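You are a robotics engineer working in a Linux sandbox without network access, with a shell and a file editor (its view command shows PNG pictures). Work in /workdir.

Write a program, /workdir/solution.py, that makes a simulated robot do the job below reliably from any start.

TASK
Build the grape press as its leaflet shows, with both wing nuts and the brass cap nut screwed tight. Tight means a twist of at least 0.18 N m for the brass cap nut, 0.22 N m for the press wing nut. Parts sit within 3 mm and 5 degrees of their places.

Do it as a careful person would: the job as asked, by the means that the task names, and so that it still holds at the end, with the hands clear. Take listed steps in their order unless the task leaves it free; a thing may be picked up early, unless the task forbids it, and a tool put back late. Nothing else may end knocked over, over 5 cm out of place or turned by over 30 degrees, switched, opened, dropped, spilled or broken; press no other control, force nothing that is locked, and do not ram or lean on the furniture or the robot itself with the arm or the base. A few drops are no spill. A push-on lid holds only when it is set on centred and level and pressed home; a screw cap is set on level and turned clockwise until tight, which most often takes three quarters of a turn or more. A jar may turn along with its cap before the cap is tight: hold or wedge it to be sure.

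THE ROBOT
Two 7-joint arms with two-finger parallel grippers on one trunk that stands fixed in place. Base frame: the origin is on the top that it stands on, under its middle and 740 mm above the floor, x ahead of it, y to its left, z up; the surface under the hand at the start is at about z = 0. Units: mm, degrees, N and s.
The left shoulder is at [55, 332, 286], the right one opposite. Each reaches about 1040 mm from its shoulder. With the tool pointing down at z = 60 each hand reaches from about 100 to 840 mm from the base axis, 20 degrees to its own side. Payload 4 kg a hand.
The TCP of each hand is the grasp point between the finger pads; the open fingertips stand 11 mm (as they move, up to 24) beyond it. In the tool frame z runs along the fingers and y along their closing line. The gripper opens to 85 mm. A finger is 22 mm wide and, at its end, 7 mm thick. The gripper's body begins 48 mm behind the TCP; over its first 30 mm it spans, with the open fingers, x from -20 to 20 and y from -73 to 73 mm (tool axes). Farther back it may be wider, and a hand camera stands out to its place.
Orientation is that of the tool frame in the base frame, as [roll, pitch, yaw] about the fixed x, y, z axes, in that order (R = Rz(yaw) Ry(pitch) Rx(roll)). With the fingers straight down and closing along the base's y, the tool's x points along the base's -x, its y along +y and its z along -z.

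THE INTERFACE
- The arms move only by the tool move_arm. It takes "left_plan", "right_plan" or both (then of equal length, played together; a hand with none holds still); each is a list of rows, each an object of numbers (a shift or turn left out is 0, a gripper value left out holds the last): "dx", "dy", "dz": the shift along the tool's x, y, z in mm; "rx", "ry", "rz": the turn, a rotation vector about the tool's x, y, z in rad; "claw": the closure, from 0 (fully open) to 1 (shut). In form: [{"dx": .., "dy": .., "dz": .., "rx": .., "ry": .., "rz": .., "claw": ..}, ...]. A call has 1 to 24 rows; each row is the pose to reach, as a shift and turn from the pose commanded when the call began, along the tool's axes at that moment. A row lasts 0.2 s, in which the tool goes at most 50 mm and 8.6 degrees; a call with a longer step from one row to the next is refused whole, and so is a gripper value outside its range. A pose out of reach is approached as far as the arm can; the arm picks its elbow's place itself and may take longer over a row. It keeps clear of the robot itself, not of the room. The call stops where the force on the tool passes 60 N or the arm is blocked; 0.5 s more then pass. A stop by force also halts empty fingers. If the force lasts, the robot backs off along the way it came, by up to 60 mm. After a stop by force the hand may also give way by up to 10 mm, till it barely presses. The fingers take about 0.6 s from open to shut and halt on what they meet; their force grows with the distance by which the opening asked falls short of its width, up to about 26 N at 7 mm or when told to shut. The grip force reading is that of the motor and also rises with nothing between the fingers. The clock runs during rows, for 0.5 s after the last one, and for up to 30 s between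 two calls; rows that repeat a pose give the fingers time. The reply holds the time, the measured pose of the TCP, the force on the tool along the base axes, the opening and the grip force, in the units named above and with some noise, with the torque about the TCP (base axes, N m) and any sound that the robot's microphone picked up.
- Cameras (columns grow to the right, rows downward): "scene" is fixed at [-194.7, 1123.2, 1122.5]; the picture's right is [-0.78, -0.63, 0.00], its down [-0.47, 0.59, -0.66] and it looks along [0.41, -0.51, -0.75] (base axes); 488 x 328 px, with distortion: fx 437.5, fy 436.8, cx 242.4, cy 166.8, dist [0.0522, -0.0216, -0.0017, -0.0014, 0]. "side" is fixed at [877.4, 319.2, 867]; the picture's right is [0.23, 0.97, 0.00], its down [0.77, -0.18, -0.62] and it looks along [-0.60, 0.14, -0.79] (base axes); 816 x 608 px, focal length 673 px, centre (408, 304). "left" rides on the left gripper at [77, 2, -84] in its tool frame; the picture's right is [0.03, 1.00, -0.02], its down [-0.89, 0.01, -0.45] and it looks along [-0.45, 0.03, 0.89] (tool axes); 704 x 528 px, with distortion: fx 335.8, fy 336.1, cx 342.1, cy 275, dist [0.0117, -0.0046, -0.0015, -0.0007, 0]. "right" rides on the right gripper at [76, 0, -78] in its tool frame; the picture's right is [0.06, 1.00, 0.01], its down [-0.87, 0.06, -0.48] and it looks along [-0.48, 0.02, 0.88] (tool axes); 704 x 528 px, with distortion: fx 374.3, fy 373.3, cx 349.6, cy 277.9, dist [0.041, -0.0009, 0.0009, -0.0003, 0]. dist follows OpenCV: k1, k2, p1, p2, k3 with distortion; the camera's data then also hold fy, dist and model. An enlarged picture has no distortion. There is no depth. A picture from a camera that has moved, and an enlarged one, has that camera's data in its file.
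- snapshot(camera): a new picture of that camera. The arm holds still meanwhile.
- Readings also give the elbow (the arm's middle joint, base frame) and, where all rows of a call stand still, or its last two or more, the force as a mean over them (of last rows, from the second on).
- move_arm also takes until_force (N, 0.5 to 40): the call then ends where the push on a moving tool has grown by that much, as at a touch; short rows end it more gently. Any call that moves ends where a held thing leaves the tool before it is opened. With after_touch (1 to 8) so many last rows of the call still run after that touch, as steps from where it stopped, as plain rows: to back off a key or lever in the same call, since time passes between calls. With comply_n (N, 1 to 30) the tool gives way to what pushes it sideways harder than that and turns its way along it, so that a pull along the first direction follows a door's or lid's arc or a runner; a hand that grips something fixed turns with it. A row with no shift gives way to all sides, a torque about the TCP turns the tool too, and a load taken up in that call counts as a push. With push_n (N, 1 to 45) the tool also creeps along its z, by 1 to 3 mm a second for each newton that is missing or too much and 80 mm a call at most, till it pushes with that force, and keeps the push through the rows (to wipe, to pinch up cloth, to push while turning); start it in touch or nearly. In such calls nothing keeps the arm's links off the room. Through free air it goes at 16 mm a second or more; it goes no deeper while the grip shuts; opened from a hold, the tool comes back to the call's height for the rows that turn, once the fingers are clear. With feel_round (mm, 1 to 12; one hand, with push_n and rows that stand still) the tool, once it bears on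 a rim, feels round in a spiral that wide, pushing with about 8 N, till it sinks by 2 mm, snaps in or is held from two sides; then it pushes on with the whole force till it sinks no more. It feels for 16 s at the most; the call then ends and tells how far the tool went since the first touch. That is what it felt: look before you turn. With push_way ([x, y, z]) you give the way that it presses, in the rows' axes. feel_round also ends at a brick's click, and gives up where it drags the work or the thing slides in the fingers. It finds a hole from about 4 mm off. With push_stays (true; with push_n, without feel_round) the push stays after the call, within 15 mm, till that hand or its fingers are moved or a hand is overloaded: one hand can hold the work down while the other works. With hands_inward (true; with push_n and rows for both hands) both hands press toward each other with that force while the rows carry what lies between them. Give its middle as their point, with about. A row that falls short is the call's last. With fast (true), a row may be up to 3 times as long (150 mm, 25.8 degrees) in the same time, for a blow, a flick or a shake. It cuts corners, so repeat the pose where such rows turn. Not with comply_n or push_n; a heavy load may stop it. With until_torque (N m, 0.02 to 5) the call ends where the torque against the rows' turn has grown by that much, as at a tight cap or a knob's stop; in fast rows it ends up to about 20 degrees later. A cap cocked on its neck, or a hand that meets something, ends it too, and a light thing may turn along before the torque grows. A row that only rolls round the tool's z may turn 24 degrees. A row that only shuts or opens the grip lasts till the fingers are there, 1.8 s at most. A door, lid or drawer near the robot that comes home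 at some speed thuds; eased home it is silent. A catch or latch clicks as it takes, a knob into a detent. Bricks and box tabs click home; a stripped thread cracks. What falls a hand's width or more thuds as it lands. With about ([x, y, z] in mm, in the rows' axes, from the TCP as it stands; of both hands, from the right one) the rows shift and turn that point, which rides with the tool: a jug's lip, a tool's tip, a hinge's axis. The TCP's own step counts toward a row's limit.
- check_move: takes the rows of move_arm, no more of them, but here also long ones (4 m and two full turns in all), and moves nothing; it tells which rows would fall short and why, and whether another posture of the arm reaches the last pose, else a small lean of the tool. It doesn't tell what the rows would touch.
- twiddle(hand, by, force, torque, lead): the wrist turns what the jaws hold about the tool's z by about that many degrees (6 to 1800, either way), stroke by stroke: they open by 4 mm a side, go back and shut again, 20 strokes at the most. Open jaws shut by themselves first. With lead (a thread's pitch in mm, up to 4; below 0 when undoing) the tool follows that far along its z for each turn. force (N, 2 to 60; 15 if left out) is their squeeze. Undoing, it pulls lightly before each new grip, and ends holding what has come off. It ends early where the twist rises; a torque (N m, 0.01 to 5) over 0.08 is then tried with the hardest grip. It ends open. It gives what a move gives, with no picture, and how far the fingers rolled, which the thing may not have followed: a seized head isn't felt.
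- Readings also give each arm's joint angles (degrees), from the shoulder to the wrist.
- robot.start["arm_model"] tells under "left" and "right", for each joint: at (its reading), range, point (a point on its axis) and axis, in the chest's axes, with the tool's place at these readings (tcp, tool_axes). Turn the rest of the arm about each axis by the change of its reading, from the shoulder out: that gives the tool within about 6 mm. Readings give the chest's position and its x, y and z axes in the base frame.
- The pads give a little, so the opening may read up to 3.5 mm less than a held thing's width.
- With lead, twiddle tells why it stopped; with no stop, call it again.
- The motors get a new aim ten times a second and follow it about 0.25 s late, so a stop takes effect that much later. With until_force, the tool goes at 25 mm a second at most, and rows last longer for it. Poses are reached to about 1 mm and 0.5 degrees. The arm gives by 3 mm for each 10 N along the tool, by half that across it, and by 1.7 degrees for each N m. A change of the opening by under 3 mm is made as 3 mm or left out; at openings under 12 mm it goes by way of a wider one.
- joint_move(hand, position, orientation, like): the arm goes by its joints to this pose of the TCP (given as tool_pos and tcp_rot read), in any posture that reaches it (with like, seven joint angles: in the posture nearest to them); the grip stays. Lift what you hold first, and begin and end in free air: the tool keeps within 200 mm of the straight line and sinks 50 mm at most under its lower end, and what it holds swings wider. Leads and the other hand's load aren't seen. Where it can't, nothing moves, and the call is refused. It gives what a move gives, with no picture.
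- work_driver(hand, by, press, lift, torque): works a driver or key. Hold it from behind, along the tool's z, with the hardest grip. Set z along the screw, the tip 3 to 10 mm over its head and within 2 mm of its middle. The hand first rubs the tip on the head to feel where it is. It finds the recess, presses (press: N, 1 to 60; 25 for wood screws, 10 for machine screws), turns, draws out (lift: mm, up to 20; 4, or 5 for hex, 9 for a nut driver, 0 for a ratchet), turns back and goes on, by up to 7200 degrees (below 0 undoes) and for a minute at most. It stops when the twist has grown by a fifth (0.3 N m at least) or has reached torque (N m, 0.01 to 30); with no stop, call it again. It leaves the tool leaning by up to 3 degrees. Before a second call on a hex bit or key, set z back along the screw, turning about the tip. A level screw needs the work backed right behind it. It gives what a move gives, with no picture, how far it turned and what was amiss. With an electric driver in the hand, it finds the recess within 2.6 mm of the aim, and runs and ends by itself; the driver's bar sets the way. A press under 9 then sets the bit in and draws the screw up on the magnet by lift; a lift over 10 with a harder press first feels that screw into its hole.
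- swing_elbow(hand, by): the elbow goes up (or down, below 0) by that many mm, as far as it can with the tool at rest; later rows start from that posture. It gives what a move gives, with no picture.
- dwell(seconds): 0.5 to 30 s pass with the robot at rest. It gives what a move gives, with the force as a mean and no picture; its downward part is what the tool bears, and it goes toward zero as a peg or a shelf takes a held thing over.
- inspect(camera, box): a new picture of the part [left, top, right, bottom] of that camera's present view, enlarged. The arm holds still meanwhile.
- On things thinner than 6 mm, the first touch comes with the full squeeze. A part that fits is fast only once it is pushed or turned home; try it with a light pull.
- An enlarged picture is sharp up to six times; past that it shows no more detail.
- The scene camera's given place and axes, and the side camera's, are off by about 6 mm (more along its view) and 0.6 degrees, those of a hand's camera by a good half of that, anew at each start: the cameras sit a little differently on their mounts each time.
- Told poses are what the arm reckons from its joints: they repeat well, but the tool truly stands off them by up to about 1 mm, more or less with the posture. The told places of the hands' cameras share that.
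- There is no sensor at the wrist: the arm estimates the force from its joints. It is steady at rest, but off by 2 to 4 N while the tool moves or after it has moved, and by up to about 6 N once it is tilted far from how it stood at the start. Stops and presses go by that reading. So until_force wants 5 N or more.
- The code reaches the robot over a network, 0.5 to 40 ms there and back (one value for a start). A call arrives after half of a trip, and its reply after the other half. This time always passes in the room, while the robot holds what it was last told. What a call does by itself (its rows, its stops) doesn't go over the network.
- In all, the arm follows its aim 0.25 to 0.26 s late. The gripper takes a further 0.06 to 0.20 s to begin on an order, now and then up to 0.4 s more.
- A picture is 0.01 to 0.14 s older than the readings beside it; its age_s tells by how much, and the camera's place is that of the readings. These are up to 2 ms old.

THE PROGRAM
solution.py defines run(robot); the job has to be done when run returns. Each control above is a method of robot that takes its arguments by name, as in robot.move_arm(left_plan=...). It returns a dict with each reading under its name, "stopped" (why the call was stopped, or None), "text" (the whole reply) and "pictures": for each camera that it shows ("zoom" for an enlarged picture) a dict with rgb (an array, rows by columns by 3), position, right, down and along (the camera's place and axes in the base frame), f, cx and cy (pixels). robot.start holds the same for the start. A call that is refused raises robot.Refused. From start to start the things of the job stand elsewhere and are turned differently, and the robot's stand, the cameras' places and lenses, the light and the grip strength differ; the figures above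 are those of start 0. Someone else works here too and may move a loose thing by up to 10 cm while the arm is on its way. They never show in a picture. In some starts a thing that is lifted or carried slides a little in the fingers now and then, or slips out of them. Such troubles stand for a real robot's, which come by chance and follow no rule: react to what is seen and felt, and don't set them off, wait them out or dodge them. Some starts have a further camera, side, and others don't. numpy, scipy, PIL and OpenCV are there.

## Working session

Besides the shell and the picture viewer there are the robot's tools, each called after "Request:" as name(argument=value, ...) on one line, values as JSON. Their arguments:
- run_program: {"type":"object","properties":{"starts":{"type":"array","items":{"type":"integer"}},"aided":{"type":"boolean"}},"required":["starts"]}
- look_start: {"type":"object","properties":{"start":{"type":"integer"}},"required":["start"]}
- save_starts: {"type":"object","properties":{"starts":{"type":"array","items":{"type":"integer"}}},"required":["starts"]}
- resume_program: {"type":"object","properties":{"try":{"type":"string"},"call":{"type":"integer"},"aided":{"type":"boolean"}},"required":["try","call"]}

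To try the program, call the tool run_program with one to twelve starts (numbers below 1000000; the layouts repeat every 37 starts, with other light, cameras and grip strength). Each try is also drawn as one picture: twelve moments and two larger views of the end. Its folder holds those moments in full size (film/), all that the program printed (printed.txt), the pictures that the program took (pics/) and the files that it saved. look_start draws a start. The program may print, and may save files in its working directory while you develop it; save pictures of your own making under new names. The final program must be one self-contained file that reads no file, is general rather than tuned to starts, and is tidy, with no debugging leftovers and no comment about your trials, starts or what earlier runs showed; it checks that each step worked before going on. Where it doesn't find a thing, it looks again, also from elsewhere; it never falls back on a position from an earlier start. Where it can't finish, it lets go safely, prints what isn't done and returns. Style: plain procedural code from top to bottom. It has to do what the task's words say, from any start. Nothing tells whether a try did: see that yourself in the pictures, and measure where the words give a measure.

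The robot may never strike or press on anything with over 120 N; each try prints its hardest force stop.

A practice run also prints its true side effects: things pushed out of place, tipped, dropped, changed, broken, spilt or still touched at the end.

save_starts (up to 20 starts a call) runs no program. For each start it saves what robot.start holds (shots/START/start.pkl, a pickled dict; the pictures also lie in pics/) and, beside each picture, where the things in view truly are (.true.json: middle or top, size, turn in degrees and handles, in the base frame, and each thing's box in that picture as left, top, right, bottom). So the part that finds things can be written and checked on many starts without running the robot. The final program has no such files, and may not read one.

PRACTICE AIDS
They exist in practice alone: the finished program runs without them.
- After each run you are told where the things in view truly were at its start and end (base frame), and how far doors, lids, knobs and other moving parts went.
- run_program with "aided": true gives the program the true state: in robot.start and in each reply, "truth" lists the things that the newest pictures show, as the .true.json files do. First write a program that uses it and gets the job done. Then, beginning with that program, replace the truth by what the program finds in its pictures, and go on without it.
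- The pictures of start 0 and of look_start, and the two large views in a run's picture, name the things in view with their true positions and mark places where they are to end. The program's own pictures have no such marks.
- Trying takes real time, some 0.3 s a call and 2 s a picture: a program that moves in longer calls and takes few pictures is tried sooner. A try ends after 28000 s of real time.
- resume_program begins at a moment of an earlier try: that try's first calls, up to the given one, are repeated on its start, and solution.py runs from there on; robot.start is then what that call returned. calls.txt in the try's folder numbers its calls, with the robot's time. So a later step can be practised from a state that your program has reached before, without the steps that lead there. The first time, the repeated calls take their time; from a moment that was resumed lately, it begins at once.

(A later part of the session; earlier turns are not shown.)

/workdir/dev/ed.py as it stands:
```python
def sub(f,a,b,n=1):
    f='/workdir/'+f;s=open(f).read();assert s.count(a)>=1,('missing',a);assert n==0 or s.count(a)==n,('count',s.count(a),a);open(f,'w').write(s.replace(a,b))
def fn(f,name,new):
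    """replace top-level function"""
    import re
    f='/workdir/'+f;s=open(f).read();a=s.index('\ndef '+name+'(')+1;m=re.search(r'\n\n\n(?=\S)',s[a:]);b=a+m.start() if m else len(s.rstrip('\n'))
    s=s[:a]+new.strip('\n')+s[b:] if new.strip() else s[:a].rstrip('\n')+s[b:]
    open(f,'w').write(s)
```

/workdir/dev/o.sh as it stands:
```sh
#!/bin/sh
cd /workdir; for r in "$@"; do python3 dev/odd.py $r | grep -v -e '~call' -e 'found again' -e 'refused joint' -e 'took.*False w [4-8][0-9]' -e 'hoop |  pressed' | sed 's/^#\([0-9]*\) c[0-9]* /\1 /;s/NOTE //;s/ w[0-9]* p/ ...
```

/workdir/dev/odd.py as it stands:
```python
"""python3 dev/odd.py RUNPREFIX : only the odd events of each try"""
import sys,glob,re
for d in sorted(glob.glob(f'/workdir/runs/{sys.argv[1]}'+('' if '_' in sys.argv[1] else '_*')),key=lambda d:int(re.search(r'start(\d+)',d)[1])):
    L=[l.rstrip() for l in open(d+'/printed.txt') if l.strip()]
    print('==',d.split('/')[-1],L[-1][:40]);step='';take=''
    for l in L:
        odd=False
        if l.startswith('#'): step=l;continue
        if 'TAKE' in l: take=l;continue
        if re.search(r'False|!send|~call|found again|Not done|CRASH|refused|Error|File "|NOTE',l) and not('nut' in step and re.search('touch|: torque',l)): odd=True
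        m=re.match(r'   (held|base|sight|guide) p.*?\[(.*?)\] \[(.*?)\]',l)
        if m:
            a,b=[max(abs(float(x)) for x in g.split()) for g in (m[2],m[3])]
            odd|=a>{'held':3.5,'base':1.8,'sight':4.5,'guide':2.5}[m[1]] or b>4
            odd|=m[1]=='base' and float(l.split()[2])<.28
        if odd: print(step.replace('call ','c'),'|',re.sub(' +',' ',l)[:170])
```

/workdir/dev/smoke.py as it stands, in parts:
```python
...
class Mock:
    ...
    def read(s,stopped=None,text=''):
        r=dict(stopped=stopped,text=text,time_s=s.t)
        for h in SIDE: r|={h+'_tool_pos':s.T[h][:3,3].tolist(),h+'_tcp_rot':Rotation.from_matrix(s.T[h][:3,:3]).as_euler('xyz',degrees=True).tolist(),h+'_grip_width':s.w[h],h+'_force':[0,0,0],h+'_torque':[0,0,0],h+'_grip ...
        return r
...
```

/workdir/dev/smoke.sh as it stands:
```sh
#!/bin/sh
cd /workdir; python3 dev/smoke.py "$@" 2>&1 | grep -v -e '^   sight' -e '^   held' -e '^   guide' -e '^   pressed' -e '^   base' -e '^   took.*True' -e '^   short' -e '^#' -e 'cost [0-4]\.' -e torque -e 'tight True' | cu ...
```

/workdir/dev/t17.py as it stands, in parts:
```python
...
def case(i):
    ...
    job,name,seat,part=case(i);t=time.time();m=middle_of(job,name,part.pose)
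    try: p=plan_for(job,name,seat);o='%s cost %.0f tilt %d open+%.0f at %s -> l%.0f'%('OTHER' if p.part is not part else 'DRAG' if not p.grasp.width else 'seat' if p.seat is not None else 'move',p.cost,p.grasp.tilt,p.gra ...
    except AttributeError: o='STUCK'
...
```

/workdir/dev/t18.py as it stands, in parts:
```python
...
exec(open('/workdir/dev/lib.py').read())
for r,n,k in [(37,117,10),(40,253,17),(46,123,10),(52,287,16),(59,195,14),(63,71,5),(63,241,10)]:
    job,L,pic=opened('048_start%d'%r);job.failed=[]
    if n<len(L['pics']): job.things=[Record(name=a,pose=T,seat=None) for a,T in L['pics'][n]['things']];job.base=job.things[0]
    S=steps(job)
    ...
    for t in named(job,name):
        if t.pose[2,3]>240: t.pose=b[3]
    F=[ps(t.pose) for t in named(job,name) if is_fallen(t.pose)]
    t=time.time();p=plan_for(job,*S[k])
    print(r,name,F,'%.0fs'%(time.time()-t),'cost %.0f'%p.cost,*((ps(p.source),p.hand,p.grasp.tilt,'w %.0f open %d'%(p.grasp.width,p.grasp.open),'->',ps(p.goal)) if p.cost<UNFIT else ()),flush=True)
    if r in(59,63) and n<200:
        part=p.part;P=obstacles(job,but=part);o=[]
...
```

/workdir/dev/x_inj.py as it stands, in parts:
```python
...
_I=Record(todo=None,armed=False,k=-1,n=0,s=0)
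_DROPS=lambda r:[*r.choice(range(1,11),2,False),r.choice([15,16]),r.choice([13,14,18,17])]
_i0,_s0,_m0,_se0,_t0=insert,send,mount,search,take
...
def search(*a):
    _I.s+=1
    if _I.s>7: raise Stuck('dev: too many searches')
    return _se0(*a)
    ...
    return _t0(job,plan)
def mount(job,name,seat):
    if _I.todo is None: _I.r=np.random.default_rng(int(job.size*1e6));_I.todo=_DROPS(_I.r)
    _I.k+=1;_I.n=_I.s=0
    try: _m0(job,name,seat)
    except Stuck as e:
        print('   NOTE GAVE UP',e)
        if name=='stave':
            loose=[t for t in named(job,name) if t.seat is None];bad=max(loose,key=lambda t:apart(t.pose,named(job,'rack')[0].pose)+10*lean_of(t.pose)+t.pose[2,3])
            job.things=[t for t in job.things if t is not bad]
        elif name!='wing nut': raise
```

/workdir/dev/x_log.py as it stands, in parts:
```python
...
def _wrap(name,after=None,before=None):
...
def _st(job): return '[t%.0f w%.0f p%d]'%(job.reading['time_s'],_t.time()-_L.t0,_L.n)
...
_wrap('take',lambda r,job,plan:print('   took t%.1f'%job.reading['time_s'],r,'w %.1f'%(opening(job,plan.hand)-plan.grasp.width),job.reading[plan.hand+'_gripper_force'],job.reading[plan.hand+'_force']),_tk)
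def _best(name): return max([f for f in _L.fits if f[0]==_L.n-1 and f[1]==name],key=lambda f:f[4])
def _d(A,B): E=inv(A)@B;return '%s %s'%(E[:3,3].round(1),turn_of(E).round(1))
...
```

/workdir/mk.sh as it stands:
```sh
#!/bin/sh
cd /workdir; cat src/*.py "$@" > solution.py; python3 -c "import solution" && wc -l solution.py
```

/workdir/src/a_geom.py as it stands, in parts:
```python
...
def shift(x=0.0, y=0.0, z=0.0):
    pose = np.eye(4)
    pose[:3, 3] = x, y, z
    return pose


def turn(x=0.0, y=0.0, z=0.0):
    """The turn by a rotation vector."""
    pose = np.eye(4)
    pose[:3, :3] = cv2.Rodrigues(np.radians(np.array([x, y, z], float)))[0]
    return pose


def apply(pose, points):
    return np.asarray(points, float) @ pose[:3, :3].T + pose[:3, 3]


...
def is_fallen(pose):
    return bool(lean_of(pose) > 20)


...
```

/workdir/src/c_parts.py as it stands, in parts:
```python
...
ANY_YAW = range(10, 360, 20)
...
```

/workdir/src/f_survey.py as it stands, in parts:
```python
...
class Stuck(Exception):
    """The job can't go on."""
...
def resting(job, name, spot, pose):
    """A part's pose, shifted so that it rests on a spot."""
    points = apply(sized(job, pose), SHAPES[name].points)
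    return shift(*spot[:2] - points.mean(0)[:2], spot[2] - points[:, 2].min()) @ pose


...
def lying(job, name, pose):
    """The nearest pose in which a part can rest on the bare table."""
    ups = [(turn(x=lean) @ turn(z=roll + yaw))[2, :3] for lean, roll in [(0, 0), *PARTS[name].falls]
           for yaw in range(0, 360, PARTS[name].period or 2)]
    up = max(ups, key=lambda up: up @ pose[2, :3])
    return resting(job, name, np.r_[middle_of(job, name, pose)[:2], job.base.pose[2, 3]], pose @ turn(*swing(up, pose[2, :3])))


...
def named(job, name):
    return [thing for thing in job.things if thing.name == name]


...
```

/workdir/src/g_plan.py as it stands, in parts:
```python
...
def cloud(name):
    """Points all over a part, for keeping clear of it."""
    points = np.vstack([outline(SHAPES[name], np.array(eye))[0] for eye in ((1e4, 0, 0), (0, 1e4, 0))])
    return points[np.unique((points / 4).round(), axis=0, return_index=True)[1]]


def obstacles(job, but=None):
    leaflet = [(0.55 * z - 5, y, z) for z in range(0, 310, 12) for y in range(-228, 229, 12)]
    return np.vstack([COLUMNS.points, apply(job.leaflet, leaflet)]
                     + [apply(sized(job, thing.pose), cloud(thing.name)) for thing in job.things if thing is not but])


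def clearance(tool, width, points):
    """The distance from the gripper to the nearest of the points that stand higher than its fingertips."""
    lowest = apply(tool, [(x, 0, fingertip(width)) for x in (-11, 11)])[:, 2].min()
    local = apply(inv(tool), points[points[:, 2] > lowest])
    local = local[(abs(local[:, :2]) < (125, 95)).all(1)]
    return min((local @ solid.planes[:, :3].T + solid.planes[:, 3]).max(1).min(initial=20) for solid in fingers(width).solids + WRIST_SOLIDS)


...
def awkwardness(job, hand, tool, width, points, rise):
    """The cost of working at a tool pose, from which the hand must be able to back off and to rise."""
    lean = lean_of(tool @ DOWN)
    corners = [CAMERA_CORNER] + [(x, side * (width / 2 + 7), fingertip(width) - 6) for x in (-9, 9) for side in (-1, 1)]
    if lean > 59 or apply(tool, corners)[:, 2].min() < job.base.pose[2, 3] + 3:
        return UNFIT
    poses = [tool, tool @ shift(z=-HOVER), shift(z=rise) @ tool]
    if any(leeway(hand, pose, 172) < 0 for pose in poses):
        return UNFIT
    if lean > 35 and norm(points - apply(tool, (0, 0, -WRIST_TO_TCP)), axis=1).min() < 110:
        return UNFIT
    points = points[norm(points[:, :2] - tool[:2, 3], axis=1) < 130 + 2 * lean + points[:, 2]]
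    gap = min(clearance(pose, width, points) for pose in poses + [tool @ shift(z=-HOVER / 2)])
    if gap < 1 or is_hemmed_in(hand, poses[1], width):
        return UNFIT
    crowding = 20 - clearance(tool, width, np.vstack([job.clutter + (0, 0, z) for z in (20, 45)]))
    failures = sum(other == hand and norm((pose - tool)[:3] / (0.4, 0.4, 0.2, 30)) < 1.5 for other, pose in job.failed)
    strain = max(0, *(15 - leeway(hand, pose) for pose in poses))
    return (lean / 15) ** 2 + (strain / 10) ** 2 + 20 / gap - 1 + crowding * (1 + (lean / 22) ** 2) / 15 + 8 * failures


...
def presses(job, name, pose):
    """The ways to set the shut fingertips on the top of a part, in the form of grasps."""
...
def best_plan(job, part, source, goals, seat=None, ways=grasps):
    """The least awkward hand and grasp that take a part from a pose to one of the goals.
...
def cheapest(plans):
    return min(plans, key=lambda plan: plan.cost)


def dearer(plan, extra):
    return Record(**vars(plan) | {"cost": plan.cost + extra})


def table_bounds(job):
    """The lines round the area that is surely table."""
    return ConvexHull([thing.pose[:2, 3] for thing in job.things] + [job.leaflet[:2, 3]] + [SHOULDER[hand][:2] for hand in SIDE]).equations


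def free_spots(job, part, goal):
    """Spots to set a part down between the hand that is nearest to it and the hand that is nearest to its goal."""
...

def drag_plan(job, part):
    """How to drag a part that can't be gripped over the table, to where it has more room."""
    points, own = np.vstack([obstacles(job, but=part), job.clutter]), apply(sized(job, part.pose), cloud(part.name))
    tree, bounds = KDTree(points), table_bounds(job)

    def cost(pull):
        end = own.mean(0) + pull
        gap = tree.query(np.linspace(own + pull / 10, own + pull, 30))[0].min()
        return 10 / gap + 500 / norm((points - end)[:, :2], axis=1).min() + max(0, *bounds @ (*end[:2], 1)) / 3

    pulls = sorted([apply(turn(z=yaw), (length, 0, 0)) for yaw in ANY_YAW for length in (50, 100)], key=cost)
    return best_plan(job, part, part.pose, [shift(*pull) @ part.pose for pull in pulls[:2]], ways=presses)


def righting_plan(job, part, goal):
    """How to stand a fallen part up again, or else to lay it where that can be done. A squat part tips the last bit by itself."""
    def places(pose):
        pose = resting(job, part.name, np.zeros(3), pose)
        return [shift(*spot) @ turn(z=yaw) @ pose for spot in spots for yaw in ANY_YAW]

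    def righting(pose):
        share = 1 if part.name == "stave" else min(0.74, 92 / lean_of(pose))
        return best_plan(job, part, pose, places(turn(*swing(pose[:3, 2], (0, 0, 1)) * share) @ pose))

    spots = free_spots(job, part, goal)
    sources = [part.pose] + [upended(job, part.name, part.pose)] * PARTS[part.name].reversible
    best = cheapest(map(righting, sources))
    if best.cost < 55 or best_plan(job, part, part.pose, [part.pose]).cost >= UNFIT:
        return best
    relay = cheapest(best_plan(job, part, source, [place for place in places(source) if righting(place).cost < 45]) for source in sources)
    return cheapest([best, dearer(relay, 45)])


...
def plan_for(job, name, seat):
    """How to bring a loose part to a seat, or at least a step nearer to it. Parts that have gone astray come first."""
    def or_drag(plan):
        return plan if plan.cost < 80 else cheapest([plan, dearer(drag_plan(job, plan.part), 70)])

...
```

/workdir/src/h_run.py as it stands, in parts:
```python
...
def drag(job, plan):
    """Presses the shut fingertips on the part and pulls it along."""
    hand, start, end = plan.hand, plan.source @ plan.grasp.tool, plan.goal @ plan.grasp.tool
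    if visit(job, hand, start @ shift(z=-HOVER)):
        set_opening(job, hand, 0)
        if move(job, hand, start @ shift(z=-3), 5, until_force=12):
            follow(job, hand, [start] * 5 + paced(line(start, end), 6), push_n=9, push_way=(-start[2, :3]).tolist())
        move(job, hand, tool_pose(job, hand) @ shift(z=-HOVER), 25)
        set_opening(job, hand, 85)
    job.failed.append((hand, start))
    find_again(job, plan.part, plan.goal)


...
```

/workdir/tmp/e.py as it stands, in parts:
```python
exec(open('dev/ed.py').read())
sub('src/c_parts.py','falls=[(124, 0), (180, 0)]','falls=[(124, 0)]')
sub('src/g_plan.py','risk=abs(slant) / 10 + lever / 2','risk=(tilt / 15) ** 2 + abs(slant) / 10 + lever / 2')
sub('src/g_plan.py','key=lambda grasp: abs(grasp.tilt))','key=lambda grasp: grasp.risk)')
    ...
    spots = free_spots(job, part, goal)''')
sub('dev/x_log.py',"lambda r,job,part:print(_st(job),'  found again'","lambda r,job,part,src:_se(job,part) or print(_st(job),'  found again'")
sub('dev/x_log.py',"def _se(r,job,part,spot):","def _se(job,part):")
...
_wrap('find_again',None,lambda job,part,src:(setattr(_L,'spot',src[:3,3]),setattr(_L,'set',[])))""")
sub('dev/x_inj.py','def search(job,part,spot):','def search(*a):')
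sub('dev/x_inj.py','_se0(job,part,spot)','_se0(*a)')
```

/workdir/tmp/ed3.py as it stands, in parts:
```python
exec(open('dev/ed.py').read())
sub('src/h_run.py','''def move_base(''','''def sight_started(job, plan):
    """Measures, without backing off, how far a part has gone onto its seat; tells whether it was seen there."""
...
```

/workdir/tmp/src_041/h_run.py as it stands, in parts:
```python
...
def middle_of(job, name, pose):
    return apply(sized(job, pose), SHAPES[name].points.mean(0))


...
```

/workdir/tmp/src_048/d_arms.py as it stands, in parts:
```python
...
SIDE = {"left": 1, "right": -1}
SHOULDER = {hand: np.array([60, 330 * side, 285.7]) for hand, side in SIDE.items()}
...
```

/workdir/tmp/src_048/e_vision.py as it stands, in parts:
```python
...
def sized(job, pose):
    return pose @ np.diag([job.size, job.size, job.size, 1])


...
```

```bash
cd /workdir && pkill -f t17.py; python3 - <<'E'
exec(open('dev/ed.py').read())
sub('dev/t18.py',"t.pose=b[3]\n","t.pose=b[3]\n    if (r,n)==(63,71): t=[t for t in named(job,name) if is_fallen(t.pose)][0];t.pose=resting(job,name,np.array([210,544,44.]),lying(job,name,t.pose))\n")
sub('dev/t18.py',"(63,241,10)]:\n","(63,241,10)]:\n    if sys.argv[1:] and str(n) not in sys.argv: continue\n")
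E
timeout 200 python3 dev/t18.py 71; python3 - <<'E'
__name__='x'
exec(open('/workdir/dev/t17.py').read())
for i in (15,1,3,34):
    job,name,seat,part=case(i);P=obstacles(job,but=part);o=[]
    for g in presses(job,name,part.pose):
        T=part.pose@g.before;o.append((min(awkwardness(job,h,T,0,P,0) for h in SIDE),g.tilt,round(clearance(T,0,P),1)))
    job.costs={};p=drag_plan(job,part)
    print(i,sorted(o)[:2],p.cost)
    try: p=plan_for(job,name,seat);print(p.cost,p.grasp.width)
    except Exception as e: print(repr(e))
E
```

```text
63 stave ['(212.6 591.0 48.7 y-3.1 l90.0)'] 2s cost 75 (212.6 591.0 48.7 y-3.1 l90.0) left 10 w 0 open 0 -> (276.8 514.4 48.7 y-3.1 l90.0)
     [-0.8 17.3 20.  -0.8] -56 32 [ 0.    0.   18.81] -93
     [-0.8 13.8 20.  -0.8] 48 32 [ 0.    0.   18.81] 87
     [-0.8 13.8 20.  -0.8] -48 32 [ 0.    0.   18.81] -93
     [-0.8  5.1 20.  -0.8] 32 32 [ 0.    0.   18.81] 87
     [-0.8  9.7 20.  -0.8] 40 32 [ 0.    0.   18.81] 87
     [-0.8 13.8 20.  -0.8] 48 32 [ 0.    0.   18.81] 87
15 [(np.float64(5.574573150272728), 32, np.float64(9.9)), (np.float64(5.641164487771176), 32, np.float64(9.6))] 13.100527135412731
83.10052713541273 0
1 [(np.float64(1.952052556655718), 20, np.float64(17.1)), (np.float64(2.1273124138906683), 20, np.float64(14.8))] 7.8261922590131086
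77.82619225901311 0
3 [(np.float64(2.3316109044888744), 20, np.float64(12.9)), (np.float64(2.354546134802905), 20, np.float64(12.7))] 4.511552740806732
74.51155274080674 0
34 [(np.float64(0.8185709210789853), -10, np.float64(15.7)), (np.float64(0.921926113153158), 10, np.float64(20.0))] 1.7568428425035896
71.75684284250359 0
```

```bash
cd /workdir && python3 - <<'E'
exec(open('dev/ed.py').read())
fn('src/g_plan.py','drag_plan','''
def drag_plan(job, part):
    """How to drag a part that can't be gripped to where it has more room."""
    own, bounds = apply(sized(job, part.pose), cloud(part.name)), table_bounds(job)
    points = np.vstack([obstacles(job, but=part), job.clutter + (0, 0, 6)])
    tree = KDTree(points[points[:, 2] > own[:, 2].min() + 4])

    def cost(pull):
        end = own.mean(0) + pull
        blocked = tree.query(np.linspace(own + 4 * pull / norm(pull), own + pull, 30))[0].min() < 2.5
        return 60 + 60 * blocked + 500 / (norm((tree.data - end)[:, :2], axis=1).min() + 5) + max(0, *bounds @ (*end[:2], 1))

    pulls = sorted([apply(turn(z=yaw), (length, 0, 0)) for yaw in ANY_YAW for length in (12, 50, 100)], key=cost)
    return cheapest(dearer(best_plan(job, part, part.pose, [shift(*pull) @ part.pose], ways=presses), cost(pull)) for pull in pulls[:5])
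''')
fn('src/g_plan.py','table_bounds','''
def table_bounds(job):
    """The lines round the area that is surely table."""
    spots = [middle_of(job, thing.name, thing.pose) for thing in job.things] + [job.leaflet[:3, 3], *SHOULDER.values()]
    return ConvexHull(np.array(spots)[:, :2]).equations
''')
sub('src/g_plan.py','plan if plan.cost < 80 else cheapest([plan, dearer(drag_plan(job, plan.part), 70)])','plan if plan.cost < 70 else cheapest([plan, drag_plan(job, plan.part)])')
sub('src/g_plan.py','if gap < 1 or is_hemmed_in','if gap < -3 or is_hemmed_in')
sub('src/g_plan.py','''    return (lean / 15) ** 2 + (strain / 10) ** 2 + 20 / gap - 1 + crowding''','''    tightness = 20 / gap - 1 if gap > 1 else 45 - 10 * gap
    return (lean / 15) ** 2 + (strain / 10) ** 2 + tightness + crowding''')
sub('src/g_plan.py','''    relay = cheapest(best_plan(job, part, source, [place for place in places(source) if righting(place).cost < 45]) for source in sources)
''','''    relay = best_plan(job, part, part.pose, [place for place in places(part.pose)[:90] if righting(place).cost < 45])
''')
sub('src/h_run.py','push_n=9, push_way=(-start[2, :3]).tolist())','push_n=9, push_way=(-start[2, :3]).tolist(), until_force=20)')
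sub('dev/t17.py','p.grasp.centre.round()',"getattr(p.grasp,'centre',np.zeros(1)).round()")
sub('dev/t18.py','if r in(59,63) and n<200','if 0')
E
(timeout 560 python3 dev/t17.py - 1 3 6 15 23 29 34 60 61 74 79 80 71 > tmp/mc1a.txt 2>&1 &) ; timeout 560 python3 dev/t18.py; sleep 90; cat tmp/mc1a.txt
```

```text
37 stave ['(466.7 875.8 13.3 y-58.6 l90.9)'] 53s cost 80 (466.7 875.8 13.3 y-58.6 l90.9) left -10 w 0 open 0 -> (402.4 799.2 13.3 y-58.6 l90.9)
40 handle [] 8s cost 77 (368.6 -106.8 -3.3 y52.1 l0.2) right 20 w 0 open 0 -> (467.1 -124.1 -3.3 y52.1 l0.2)
46 stave ['(214.6 775.2 8.0 y-162.7 l90.3)'] 2s cost 69 (214.6 775.2 8.0 y-162.7 l90.3) left 0 w 0 open 0 -> (248.8 681.3 8.0 y-162.7 l90.3)
52 wing nut ['(468.3 267.0 10.4 y91.3 l54.8)'] 21s cost 66 (468.3 267.0 10.4 y91.3 l54.8) left 0 w 0 open 0 -> (511.6 292.0 10.4 y91.3 l54.8)
59 washer [] 7s cost 83 (260.8 -25.7 111.2 y0.7 l3.2) left -20 w 24 open 30 -> (291.3 -107.1 163.1 y-61.7 l0.1)
63 stave ['(212.6 591.0 48.7 y-3.1 l90.0)'] 32s cost 71 (212.6 591.0 48.7 y-3.1 l90.0) left 0 w 0 open 0 -> (212.6 691.0 48.7 y-3.1 l90.0)
63 stave ['(112.9 469.2 8.4 y40.7 l90.0)', '(211.7 587.8 34.1 y-8.7 l77.8)'] 3s cost 160 (211.7 587.8 34.1 y-8.7 l77.8) right -48 w 0 open 0 -> (298.3 537.8 34.1 y-8.7 l77.8)
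1 stave l90 [283. 193.] sh 262 base 105 7s DRAG cost 71 tilt 10 open+0 at [0.] -> l90
3 wing nut l124 [ 412. -131.] sh 405 base 127 3s DRAG cost 69 tilt 20 open+0 at [0.] -> l124
6 stave l90 [180. 415.] sh 147 base 133 4s DRAG cost 105 tilt 48 open+0 at [0.] -> l90
15 handle l0 [286. -23.] sh 381 base 100 9s DRAG cost 77 tilt 20 open+0 at [0.] -> l0
23 stave l90 [189.  83.] sh 279 base 95 55s DRAG cost 71 tilt 10 open+0 at [0.] -> l90
29 handle l90 [433. 217.] sh 389 base 96 4s DRAG cost 70 tilt 10 open+0 at [0.] -> l90
34 stave l90 [153.  35.] sh 309 base 118 64s DRAG cost 68 tilt 0 open+0 at [0.] -> l90
60 stave l90 [210. -87.] sh 285 base 107 68s move cost 84 tilt 32 open+6 at [ 0.  0. 87.] -> l0
```

```bash
cd /workdir && pkill -f t17.py; python3 - <<'E'
exec(open('dev/ed.py').read())
sub('dev/x_inj.py',"_DROPS=lambda r:[*r.choice(range(1,11),2,False),r.choice([15,16]),r.choice([13,14,18,17])]","_DROPS=lambda r:[0,r.choice(range(1,11)),11,12];_LAST=12")
sub('dev/x_inj.py',"elif name!='wing nut': raise","elif name not in('wing nut','strainer','hoop'): raise")
sub('dev/x_inj.py',"    _I.k+=1;_I.n=_I.s=0\n","    _I.k+=1;_I.n=_I.s=0\n    if _I.k>_LAST: raise Stuck('dev: end')\n")
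sub('dev/x_inj.py',"if _I.s>7:","if _I.s>5:")
sub('dev/x_log.py',"def _best(name):","_wrap('drag',None,lambda job,plan:print(_st(job),'NOTE DRAG cost %.0f tilt %d'%(plan.cost,plan.grasp.tilt),*[middle_of(job,plan.part.name,T).round() for T in(plan.source,plan.goal)]))\ndef _best(name):")
sub('dev/x_inj.py',"def mount(job,name,seat):","_d0=drag\ndef drag(job,plan):\n    _I.n+=1\n    if _I.n>8: raise Stuck('dev: too many drags')\n    return _d0(job,plan)\ndef mount(job,name,seat):")
E
./mk.sh dev/x_log.py && timeout 500 dev/smoke.sh 041_start19 | tail -8; ./mk.sh dev/x_inj.py dev/x_log.py
```

```text
1762 solution.py
== 041_start19
[t376 w6 p107] TAKE handle (433.7 90.4 -3.4 y70.7 l0.0) left cost 8.4 w 18 tilt 20 (434.4 92.3 25.0 y70.7 l20.0) -> (301.3 79.1 225.9 y-102.1 l20.0)
[t401 w8 p113] TAKE cap nut (46.2 -235.6 -2.9 y0.0 l0.0) left cost 14.8 w 27 tilt 20 (45.7 -234.1 25.1 y110.0 l20.0) -> (400.5 -94.9 25.1 y-140.0 l20.0)
1802 solution.py
```

```bash
cd /workdir && ./mk.sh dev/x_log.py && timeout 300 python3 dev/smoke.py 041_start19 2>&1 | grep -v '^ *$' | tail -5 | cut -c1-200; ./mk.sh dev/x_inj.py dev/x_log.py
```

```text
1762 solution.py
   base p118 0.60 sh 1.00 [0. 0. 0.] [ 0.  0. -0.]
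   held p120 0.60 sh 1.00 [-0.  0.  0.] [-0.  0. -0.] w 0.0
   short -1.5 [-0. -0.]
   tight True rose to the torque asked for
   sight p122 True 0.60 sh 1.00 [ 0. -0.  0.] [ 0.  0. -0.]
1802 solution.py
```

Request:
run_program(starts=[76,78,80,81,82,84])

```text
start 76: the program ran to its end; ended at 1083 s after 542 calls; force stops 0; side effects: none; picture: runs/051_start76/film.png
truly, at the start (base frame, mm): grape press base middle [308.0, 28.0, 83.0], turned -97.0 degrees; strainer disc middle [186.0, -194.0, 4.0], turned -62.0 degrees; oak stave middle [197.0, 194.0, 49.0], turned 133.0 degrees; oak stave middle [225.0, 221.0, 49.0], turned 133.0 degrees; oak stave middle [254.0, 247.0, 49.0], turned 134.0 degrees; oak stave middle [282.0, 274.0, 49.0], turned 133.0 degrees; oak stave middle [310.0, 300.0, 49.0], turned 133.0 degrees; oak stave middle [238.0, 149.0, 49.0], turned 133.0 degrees; oak stave middle [267.0, 176.0, 49.0], turned -50.0 degrees; oak stave middle [295.0, 202.0, 49.0], turned 133.0 degrees; oak stave middle [324.0, 229.0, 49.0], turned 130.0 degrees; oak stave middle [352.0, 255.0, 49.0], turned 133.0 degrees; basket hoop middle [489.0, -187.0, 8.0], turned -92.0 degrees; press crossbar middle [525.0, 270.0, 40.0], turned -36.0 degrees; spindle handle middle [494.0, -11.0, 0.0], turned -124.0 degrees; thick washer middle [313.0, -259.0, -3.0], turned 123.0 degrees
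truly, at the end (base frame, mm): grape press base middle [308.0, 28.0, 83.0], turned -97.0 degrees; strainer disc middle [318.0, 29.0, 32.0], turned 66.0 degrees; oak stave middle [282.0, -13.0, 67.0], turned -42.0 degrees; oak stave middle [367.0, 5.0, 67.0], turned -115.0 degrees; oak stave middle [354.0, 67.0, 67.0], turned -43.0 degrees; oak stave middle [344.0, -20.0, 67.0], turned -151.0 degrees; oak stave middle [291.0, 74.0, 67.0], turned 29.0 degrees; oak stave middle [370.0, 38.0, 67.0], turned 101.0 degrees; oak stave middle [324.0, 80.0, 67.0], turned -7.0 degrees; oak stave middle [265.0, 16.0, 67.0], turned 102.0 degrees; oak stave middle [269.0, 49.0, 67.0], turned -115.0 degrees; oak stave middle [312.0, -27.0, 67.0], turned 174.0 degrees; basket hoop middle [318.0, 28.0, 117.0], turned 83.0 degrees; press crossbar middle [317.0, 28.0, 146.0], turned 83.0 degrees; spindle handle middle [494.0, -11.0, 0.0], turned -124.0 degrees; thick washer middle [313.0, -259.0, -3.0], turned 123.0 degrees

start 78: the program ran to its end; ended at 3089 s after 1107 calls; force stops 0; side effects: none; picture: runs/051_start78/film.png
truly, at the start (base frame, mm): grape press base middle [345.0, 48.0, 102.0], turned -72.0 degrees; strainer disc middle [287.0, -111.0, 13.0], turned 69.0 degrees; oak stave middle [264.0, 299.0, 63.0], turned 98.0 degrees; oak stave middle [308.0, 305.0, 63.0], turned 98.0 degrees; oak stave middle [351.0, 311.0, 63.0], turned 98.0 degrees; oak stave middle [395.0, 318.0, 63.0], turned 98.0 degrees; oak stave middle [419.0, 308.0, 63.0], turned 97.0 degrees; oak stave middle [274.0, 231.0, 63.0], turned -83.0 degrees; oak stave middle [317.0, 237.0, 63.0], turned 98.0 degrees; oak stave middle [361.0, 243.0, 63.0], turned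 98.0 degrees; oak stave middle [404.0, 249.0, 63.0], turned 97.0 degrees; oak stave middle [448.0, 255.0, 63.0], turned 98.0 degrees; basket hoop middle [490.0, -150.0, 17.0], turned -68.0 degrees; press crossbar middle [596.0, 298.0, 53.0], turned 94.0 degrees; spindle handle middle [509.0, 0.0, 7.0], turned 125.0 degrees; thick washer middle [257.0, -233.0, 4.0], turned -111.0 degrees
truly, at the end (base frame, mm): grape press base middle [345.0, 47.0, 102.0], turned -72.0 degrees; strainer disc middle [356.0, 51.0, 44.0], turned -131.0 degrees; oak stave middle [337.0, -7.0, 84.0], turned -18.0 degrees; oak stave middle [295.0, 51.0, 84.0], turned -90.0 degrees; oak stave middle [307.0, 86.0, 84.0], turned 54.0 degrees; oak stave middle [312.0, 295.0, 63.0], turned 91.0 degrees; oak stave middle [336.0, 108.0, 84.0], turned 18.0 degrees; oak stave middle [208.0, 252.0, 25.0], turned -46.0 degrees; oak stave middle [374.0, 108.0, 84.0], turned -17.0 degrees; oak stave middle [405.0, 86.0, 84.0], turned -54.0 degrees; oak stave middle [313.0, 226.0, 63.0], turned 91.0 degrees; oak stave middle [375.0, -7.0, 84.0], turned 18.0 degrees; basket hoop middle [356.0, 49.0, 140.0], turned -73.0 degrees; press crossbar middle [355.0, 51.0, 173.0], turned 108.0 degrees; spindle handle middle [537.0, 65.0, 7.0], turned 128.0 degrees; thick washer middle [257.0, -233.0, 4.0], turned -111.0 degrees

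start 80: the program ran to its end; ended at 1279 s after 606 calls; force stops 0; side effects: none; picture: runs/051_start80/film.png
truly, at the start (base frame, mm): grape press base middle [341.0, -25.0, 91.0], turned -86.0 degrees; strainer disc middle [123.0, -178.0, 8.0], turned -148.0 degrees; oak stave middle [169.0, 184.0, 55.0], turned 121.0 degrees; oak stave middle [204.0, 205.0, 55.0], turned -61.0 degrees; oak stave middle [238.0, 226.0, 55.0], turned 121.0 degrees; oak stave middle [273.0, 247.0, 55.0], turned 121.0 degrees; oak stave middle [308.0, 268.0, 55.0], turned 121.0 degrees; oak stave middle [202.0, 129.0, 55.0], turned 121.0 degrees; oak stave middle [237.0, 150.0, 55.0], turned 121.0 degrees; oak stave middle [272.0, 172.0, 55.0], turned 121.0 degrees; oak stave middle [306.0, 193.0, 55.0], turned 121.0 degrees; oak stave middle [341.0, 214.0, 55.0], turned 119.0 degrees; basket hoop middle [560.0, -212.0, 13.0], turned -69.0 degrees; press crossbar middle [476.0, 238.0, 45.0], turned -63.0 degrees; spindle handle middle [509.0, 36.0, 3.0], turned 1.0 degrees; thick washer middle [262.0, -314.0, 1.0], turned -6.0 degrees
truly, at the end (base frame, mm): grape press base middle [341.0, -24.0, 91.0], turned -86.0 degrees; strainer disc middle [351.0, -23.0, 37.0], turned -4.0 degrees; oak stave middle [354.0, -79.0, 74.0], turned 4.0 degrees; oak stave middle [315.0, 20.0, 74.0], turned 40.0 degrees; oak stave middle [405.0, -37.0, 74.0], turned -104.0 degrees; oak stave middle [299.0, -44.0, 74.0], turned -67.0 degrees; oak stave middle [347.0, 32.0, 74.0], turned 4.0 degrees; oak stave middle [321.0, -71.0, 74.0], turned -32.0 degrees; oak stave middle [297.0, -10.0, 74.0], turned -104.0 degrees; oak stave middle [381.0, 24.0, 74.0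], turned -32.0 degrees; oak stave middle [402.0, -3.0, 74.0], turned 112.0 degrees; oak stave middle [387.0, -67.0, 74.0], turned -141.0 degrees; basket hoop middle [351.0, -23.0, 126.0], turned -86.0 degrees; press crossbar middle [350.0, -23.0, 156.0], turned -87.0 degrees; spindle handle middle [509.0, 36.0, 3.0], turned 1.0 degrees; thick washer middle [262.0, -314.0, 1.0], turned -6.0 degrees

start 81: the program ran to its end; ended at 1384 s after 631 calls; force stops 0; side effects: none; picture: runs/051_start81/film.png
truly, at the start (base frame, mm): grape press base middle [311.0, -71.0, 87.0], turned -65.0 degrees; strainer disc middle [133.0, -209.0, 4.0], turned 4.0 degrees; oak stave middle [38.0, 182.0, 51.0], turned 99.0 degrees; oak stave middle [78.0, 188.0, 51.0], turned 99.0 degrees; oak stave middle [119.0, 194.0, 51.0], turned 99.0 degrees; oak stave middle [159.0, 201.0, 51.0], turned 99.0 degrees; oak stave middle [200.0, 207.0, 51.0], turned 98.0 degrees; oak stave middle [48.0, 118.0, 51.0], turned 99.0 degrees; oak stave middle [88.0, 124.0, 51.0], turned 99.0 degrees; oak stave middle [129.0, 131.0, 51.0], turned 102.0 degrees; oak stave middle [169.0, 137.0, 51.0], turned 99.0 degrees; oak stave middle [210.0, 144.0, 51.0], turned 99.0 degrees; basket hoop middle [565.0, -144.0, 8.0], turned -155.0 degrees; press crossbar middle [293.0, 212.0, 41.0], turned -54.0 degrees; spindle handle middle [454.0, 11.0, -1.0], turned 135.0 degrees; thick washer middle [357.0, -227.0, -4.0], turned 95.0 degrees
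truly, at the end (base frame, mm): grape press base middle [311.0, -71.0, 87.0], turned -65.0 degrees; strainer disc middle [320.0, -68.0, 33.0], turned 145.0 degrees; oak stave middle [309.0, -122.0, 70.0], turned 169.0 degrees; oak stave middle [362.0, -27.0, 70.0], turned 133.0 degrees; oak stave middle [278.0, -105.0, 70.0], turned -47.0 degrees; oak stave middle [377.0, -59.0, 70.0], turned -83.0 degrees; oak stave middle [331.0, -11.0, 70.0], turned -11.0 degrees; oak stave middle [270.0, -39.0, 70.0], turned 61.0 degrees; oak stave middle [296.0, -15.0, 70.0], turned 25.0 degrees; oak stave middle [344.0, -118.0, 70.0], turned 25.0 degrees; oak stave middle [264.0, -74.0, 70.0], turned 96.0 degrees; oak stave middle [369.0, -94.0, 70.0], turned 61.0 degrees; basket hoop middle [320.0, -67.0, 123.0], turned 115.0 degrees; press crossbar middle [329.0, 297.0, 15.0], turned -7.0 degrees; spindle handle middle [454.0, 11.0, -1.0], turned 135.0 degrees; thick washer middle [357.0, -227.0, -4.0], turned 95.0 degrees

start 82: the program ran to its end; ended at 1543 s after 675 calls; force stops 0; side effects: none; picture: runs/051_start82/film.png
truly, at the start (base frame, mm): grape press base middle [294.0, 58.0, 83.0], turned -91.0 degrees; strainer disc middle [204.0, -141.0, 3.0], turned -171.0 degrees; oak stave middle [486.0, 350.0, 48.0], turned 57.0 degrees; oak stave middle [519.0, 329.0, 48.0], turned 57.0 degrees; oak stave middle [552.0, 307.0, 48.0], turned 55.0 degrees; oak stave middle [585.0, 286.0, 48.0], turned -125.0 degrees; oak stave middle [618.0, 265.0, 48.0], turned 57.0 degrees; oak stave middle [453.0, 298.0, 48.0], turned 57.0 degrees; oak stave middle [486.0, 277.0, 48.0], turned 57.0 degrees; oak stave middle [519.0, 256.0,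 48.0], turned 57.0 degrees; oak stave middle [552.0, 234.0, 48.0], turned 57.0 degrees; oak stave middle [585.0, 213.0, 48.0], turned 57.0 degrees; basket hoop middle [397.0, -202.0, 7.0], turned -64.0 degrees; press crossbar middle [291.0, 301.0, 39.0], turned 164.0 degrees; spindle handle middle [473.0, -20.0, -1.0], turned -66.0 degrees; thick washer middle [137.0, -19.0, -4.0], turned -4.0 degrees
truly, at the end (base frame, mm): grape press base middle [294.0, 58.0, 83.0], turned -91.0 degrees; strainer disc middle [304.0, 58.0, 31.0], turned -109.0 degrees; oak stave middle [355.0, 40.0, 67.0], turned 71.0 degrees; oak stave middle [336.0, 101.0, 67.0], turned 143.0 degrees; oak stave middle [253.0, 41.0, 67.0], turned -73.0 degrees; oak stave middle [303.0, 3.0, 67.0], turned -2.0 degrees; oak stave middle [304.0, 112.0, 67.0], turned -1.0 degrees; oak stave middle [334.0, 14.0, 67.0], turned 35.0 degrees; oak stave middle [356.0, 74.0, 67.0], turned 108.0 degrees; oak stave middle [272.0, 14.0, 67.0], turned -37.0 degrees; oak stave middle [253.0, 75.0, 67.0], turned -109.0 degrees; oak stave middle [272.0, 102.0, 67.0], turned 35.0 degrees; basket hoop middle [305.0, 58.0, 117.0], turned -90.0 degrees; press crossbar middle [307.0, 343.0, 14.0], turned 137.0 degrees; spindle handle middle [473.0, -20.0, -1.0], turned -66.0 degrees; thick washer middle [137.0, -19.0, -4.0], turned -4.0 degrees

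start 84: the program ran to its end; ended at 1553 s after 677 calls; force stops 0; side effects: none; picture: runs/051_start84/film.png
truly, at the start (base frame, mm): grape press base middle [274.0, -113.0, 84.0], turned -121.0 degrees; strainer disc middle [74.0, -142.0, 5.0], turned 80.0 degrees; oak stave middle [145.0, 214.0, 49.0], turned 59.0 degrees; oak stave middle [179.0, 194.0, 49.0], turned 59.0 degrees; oak stave middle [212.0, 173.0, 49.0], turned 59.0 degrees; oak stave middle [245.0, 153.0, 49.0], turned 59.0 degrees; oak stave middle [279.0, 133.0, 49.0], turned -125.0 degrees; oak stave middle [113.0, 162.0, 49.0], turned -125.0 degrees; oak stave middle [146.0, 141.0, 49.0], turned -118.0 degrees; oak stave middle [180.0, 121.0, 49.0], turned 59.0 degrees; oak stave middle [213.0, 100.0, 49.0], turned 59.0 degrees; oak stave middle [247.0, 80.0, 49.0], turned 59.0 degrees; basket hoop middle [387.0, -355.0, 9.0], turned -114.0 degrees; press crossbar middle [505.0, -20.0, 41.0], turned -88.0 degrees; spindle handle middle [467.0, -196.0, 0.0], turned 38.0 degrees; thick washer middle [253.0, -284.0, -3.0], turned 23.0 degrees
truly, at the end (base frame, mm): grape press base middle [274.0, -113.0, 84.0], turned -121.0 degrees; strainer disc middle [282.0, -119.0, 33.0], turned 162.0 degrees; oak stave middle [229.0, -106.0, 68.0], turned 77.0 degrees; oak stave middle [246.0, -77.0, 68.0], turned 41.0 degrees; oak stave middle [310.0, -72.0, 68.0], turned -32.0 degrees; oak stave middle [232.0, -139.0, 68.0], turned -67.0 degrees; oak stave middle [254.0, -165.0, 68.0], turned -32.0 degrees; oak stave middle [317.0, -159.0, 68.0], turned -139.0 degrees; oak stave middle [277.0, -64.0, 68.0], turned 5.0 degrees; oak stave middle [286.0, -172.0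, 68.0], turned 5.0 degrees; oak stave middle [335.0, -130.0, 68.0], turned 77.0 degrees; oak stave middle [331.0, -97.0, 68.0], turned -67.0 degrees; basket hoop middle [282.0, -118.0, 118.0], turned 59.0 degrees; press crossbar middle [660.0, 93.0, 16.0], turned -37.0 degrees; spindle handle middle [467.0, -196.0, 0.0], turned 38.0 degrees; thick washer middle [253.0, -284.0, -3.0], turned 23.0 degrees
```

```bash
cd /workdir; dev/o.sh 051_start78 | cut -c1-140 | head -90
```

```text
== 051_start78 [t3089 p278] END
0 strainer | left 9 INJECTED drop (308.0 -71.9 359.2 y-177.3 l0.1)
0 strainer | [t190 p33] search [ 288. -111.] p30 0.75 [ 279 -111 4] L0
4 stave | right 24 INJECTED drop (285.8 179.1 359.5 y45.5 l0.2)
4 stave | [t420 p62] search [274. 230.] p59 0.14/0.9 [271 243 55] L18
4 stave | [t498 p69] search [286. 179.] p62 0.41/0.9 [291 261 26] L90 p66 0.54/0.9 [291 262 25] L90
4 stave | [t498 p69] DRAG cost 143 tilt -32 [291. 262. 25.] [193. 245. 25.]
4 stave | [t555 p72] search [199. 193.] p69 0.26 [193 244 20] L94
4 stave | [t621 p79] search [291. 262.] p72 0.54 [184 284 65] L1 p76 0.61 [185 283 65] L178
4 stave | right 2 until_force row 2 (row 2: the arm would meet the other arm; short by 10.0 mm and 1.0 degrees) (181.7 274.7 156.6 y95.5 l9.
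4 stave | took t642.9 False w 13.9 0.1 [0.7, 1.0, 0.1]
4 stave | sight p80 False 0.09 sh 0.90 [-0.2 -5. 0.4] [ 2.5 -0.3 -2.8]
4 stave | [t682 p84] search [307. 306.] p81 0.24/0.9 [311 301 62] L8
4 stave | [t755 p91] search [307. 306.] p84 0.50 [229 287 65] L1 p88 0.61 [231 288 64] L176
5 stave | sight p97 False 0.17 sh 0.96 [1.7 0.1 0. ] [ 0.9 -0.1 -2.8]
5 stave | [t838 p101] search [362. 243.] p98 0.27 [368 255 62] L29
5 stave | [t929 p111] search [361. 243.] p101 0.53/0.7 [345 215 6] L90 p105 0.23/0.9 [345 205 14] L90 p108 0.52 [235 217 67] L178
6 stave | took t992.1 False w 13.6 0.0 [0.0, 0.1, -0.5]
6 stave | sight p119 False 0.16 sh 0.87 [ 1. 0.2 -0. ] [-2.7 0.6 -2. ]
6 stave | [t1033 p123] search [268. 296.] p120 0.21/0.9 [271 279 63] L26
6 stave | [t1099 p130] search [266. 296.] p123 0.47/0.6 [327 227 62] L0 p127 0.53/0.8 [328 227 61] L180
6 stave | sight p130 False 0.07 sh 0.92 [0.5 0.3 0.1] [ 4.5 0.5 -1.8]
6 stave | [t1142 p134] search [404. 249.] p131 0.02/0.9 [397 249 52] L0
6 stave | [t1218 p141] search [404. 249.] p134 0.48/0.6 [345 214 6] L90
6 stave | left 8 until_force row 3: touch (386.5 217.7 58.0 y5.1 l31.6)
6 stave | took t1261.7 False w 14.0 0.0 [-2.0, -0.7, 0.1]
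6 stave | left 8 until_force row 3: touch (392.1 219.6 55.8 y-174.8 l39.7)
6 stave | took t1309.3 False w 14.3 0.0 [-1.6, 0.3, -0.3]
6 stave | right 8 until_force row 5: touch (284.2 212.4 56.0 y4.8 l32.0)
6 stave | took t1367.8 False w 14.0 0.0 [1.6, -0.9, 2.3]
6 stave | sight p144 True 0.34 sh 0.59 [ 5.6 -0.6 1.1] [-0. -0.3 -0. ]
6 stave | left 8 until_force row 3: touch (366.4 208.6 58.0 y5.0 l32.0)
6 stave | took t1419.7 False w 14.3 0.0 [-0.7, -0.3, 0.4]
6 stave | left 8 until_force row 6: touch (404.1 212.5 43.4 y5.1 l40.1)
6 stave | took t1462.9 False w 13.7 0.0 [-1.3, -0.2, 0.4]
6 stave | GAVE UP dev: too many takes
7 stave | sight p146 False 0.02 sh 0.90 [0.5 2.2 0. ] [ 5.6 -1.4 -4.8]
7 stave | [t1528 p150] search [393. 316.] p147 0.06/0.9 [395 305 52] L0
7 stave | [t1600 p157] search [394. 317.] p150 0.53/0.6 [272 213 66] L3 p154 0.60 [270 213 61] L177
8 stave | sight p163 False 0.14 sh 1.00 [0. 1.3 0.1] [0.6 1.7 0. ]
8 stave | [t1693 p167] search [189. 284.] p164 0.20 [180 281 65] L11
8 stave | [t1797 p174] search [186. 284.] p167 0.54 [175 276 64] L4 p171 0.64 [176 276 64] L175
9 stave | sight p180 False 0.26 sh 0.51 [-0.4 -2.4 0. ] [2.1 0.1 0.4]
9 stave | [t1871 p184] search [328. 227.] p181 0.32/0.7 [317 221 61] L10
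9 stave | [t1955 p191] search [328. 227.] p184 0.48 [205 237 27] L90 p188 0.46 [204 238 27] L90
9 stave | sight p191 True 0.39 sh 1.00 [-0.2 -1.7 0.5] [-0.2 -0.9 5.1]
9 stave | left 7 until_force row 4: touch (203.7 213.7 60.7 y-83.6 l32.9)
9 stave | took t1974.7 False w 13.3 0.1 [0.7, -0.2, -0.4]
9 stave | sight p192 True 0.66 sh 1.00 [-1.3 -1.2 0.7] [0.2 0.9 5.2]
9 stave | left 8 until_force row 3: touch (205.7 201.5 59.1 y-81.2 l47.0)
9 stave | took t1989.5 False w 13.6 0.1 [-1.2, 1.3, -0.2]
9 stave | left 8 until_force row 4: touch (208.6 216.0 59.5 y-86.6 l32.1)
9 stave | took t2005.0 False w 13.6 0.1 [0.2, 0.6, 0.1]
9 stave | left 7 until_force row 3: touch (208.9 201.1 57.6 y-86.8 l47.8)
9 stave | took t2020.0 False w 13.6 0.1 [-0.7, -0.6, -0.1]
9 stave | left 7 until_force row 4: touch (209.0 219.1 59.6 y-87.6 l32.2)
9 stave | took t2035.5 False w 13.9 0.1 [-1.1, -0.3, 0.0]
9 stave | left 7 until_force row 3: touch (209.1 205.5 57.9 y-87.3 l47.8)
9 stave | took t2050.6 False w 13.3 0.2 [0.1, 0.2, 0.7]
9 stave | sight p197 True 0.72 sh 1.00 [-0.4 -1.9 -5.7] [-1.1 -0.2 0.1]
9 stave | GAVE UP dev: too many takes
10 stave | sight p198 False 0.16 sh 0.92 [1. 0.4 0.3] [ 4.4 2.1 -5.8]
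10 stave | [t2106 p202] search [319. 236.] p199 0.29/0.9 [316 225 65] L8
10 stave | [t2190 p209] search [318. 237.] p202 0.50 [204 245 26] L90 p206 0.48 [206 246 26] L91
10 stave | sight p209 True 0.47 sh 1.00 [-0.1 -1.6 -0. ] [-0.2 -1.4 5.6]
10 stave | left 7 until_force row 3: touch (205.1 222.3 60.8 y-85.5 l33.5)
10 stave | took t2207.7 False w 13.9 0.1 [-0.2, -0.7, 0.1]
10 stave | sight p210 True 0.75 sh 1.00 [-0.4 -1. -1.1] [ 0. -0. 4.3]
10 stave | left 8 until_force row 3: touch (206.1 211.5 58.6 y-84.2 l48.0)
10 stave | took t2222.7 False w 13.6 0.0 [-0.5, -0.6, 0.2]
10 stave | right 7 until_force row 6: touch (208.1 248.2 57.6 y91.3 l0.8)
10 stave | took t2278.4 False w 13.3 0.0 [1.4, 0.5, 0.2]
10 stave | right 8 until_force row 5: touch (209.1 240.9 58.9 y-89.0 l10.8)
10 stave | took t2326.8 False w 13.6 0.1 [1.1, -0.2, -0.4]
10 stave | right 7 until_force row 6: touch (208.0 240.6 59.8 y91.5 l19.8)
10 stave | took t2375.2 False w 13.9 0.1 [0.6, 0.1, -0.9]
10 stave | right 7 until_force row 6: touch (208.0 257.2 59.0 y-90.2 l9.0)
10 stave | took t2423.5 False w 13.3 0.1 [2.2, -0.1, 0.1]
10 stave | left 7 until_force row 3: touch (208.8 254.1 59.0 y-90.0 l39.8)
10 stave | took t2451.0 False w 13.6 0.2 [-0.6, 0.8, -0.7]
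10 stave | GAVE UP dev: too many takes
11 hoop | left 5 INJECTED drop (475.6 -23.6 360.7 y-69.4 l0.1)
11 hoop | [t2543 p221] search [ 491. -151.] p218 0.01 [ 489 -150 12] L0
11 hoop | [t2611 p228] search [416. -45.] p221 0.67 [418 -75 38] L22 p225 0.69 [418 -75 38] L22
11 hoop | took t2632.1 False w 13.7 0.0 [-1.8, 0.2, -0.4]
11 hoop | took t2664.9 False w 13.7 0.0 [0.3, 1.3, -0.7]
11 hoop | took t2690.0 False w 13.2 0.2 [-0.1, -0.8, 0.5]
11 hoop | took t2714.0 False w 14.0 0.1 [1.5, 1.8, 1.2]
11 hoop | took t2744.9 False w 14.3 0.0 [-0.4, -0.3, -0.6]
11 hoop | sight p240 True 0.67 sh 0.98 [-1.5 0.4 -7.7] [ -8.9 -0.5 -179.3]
```

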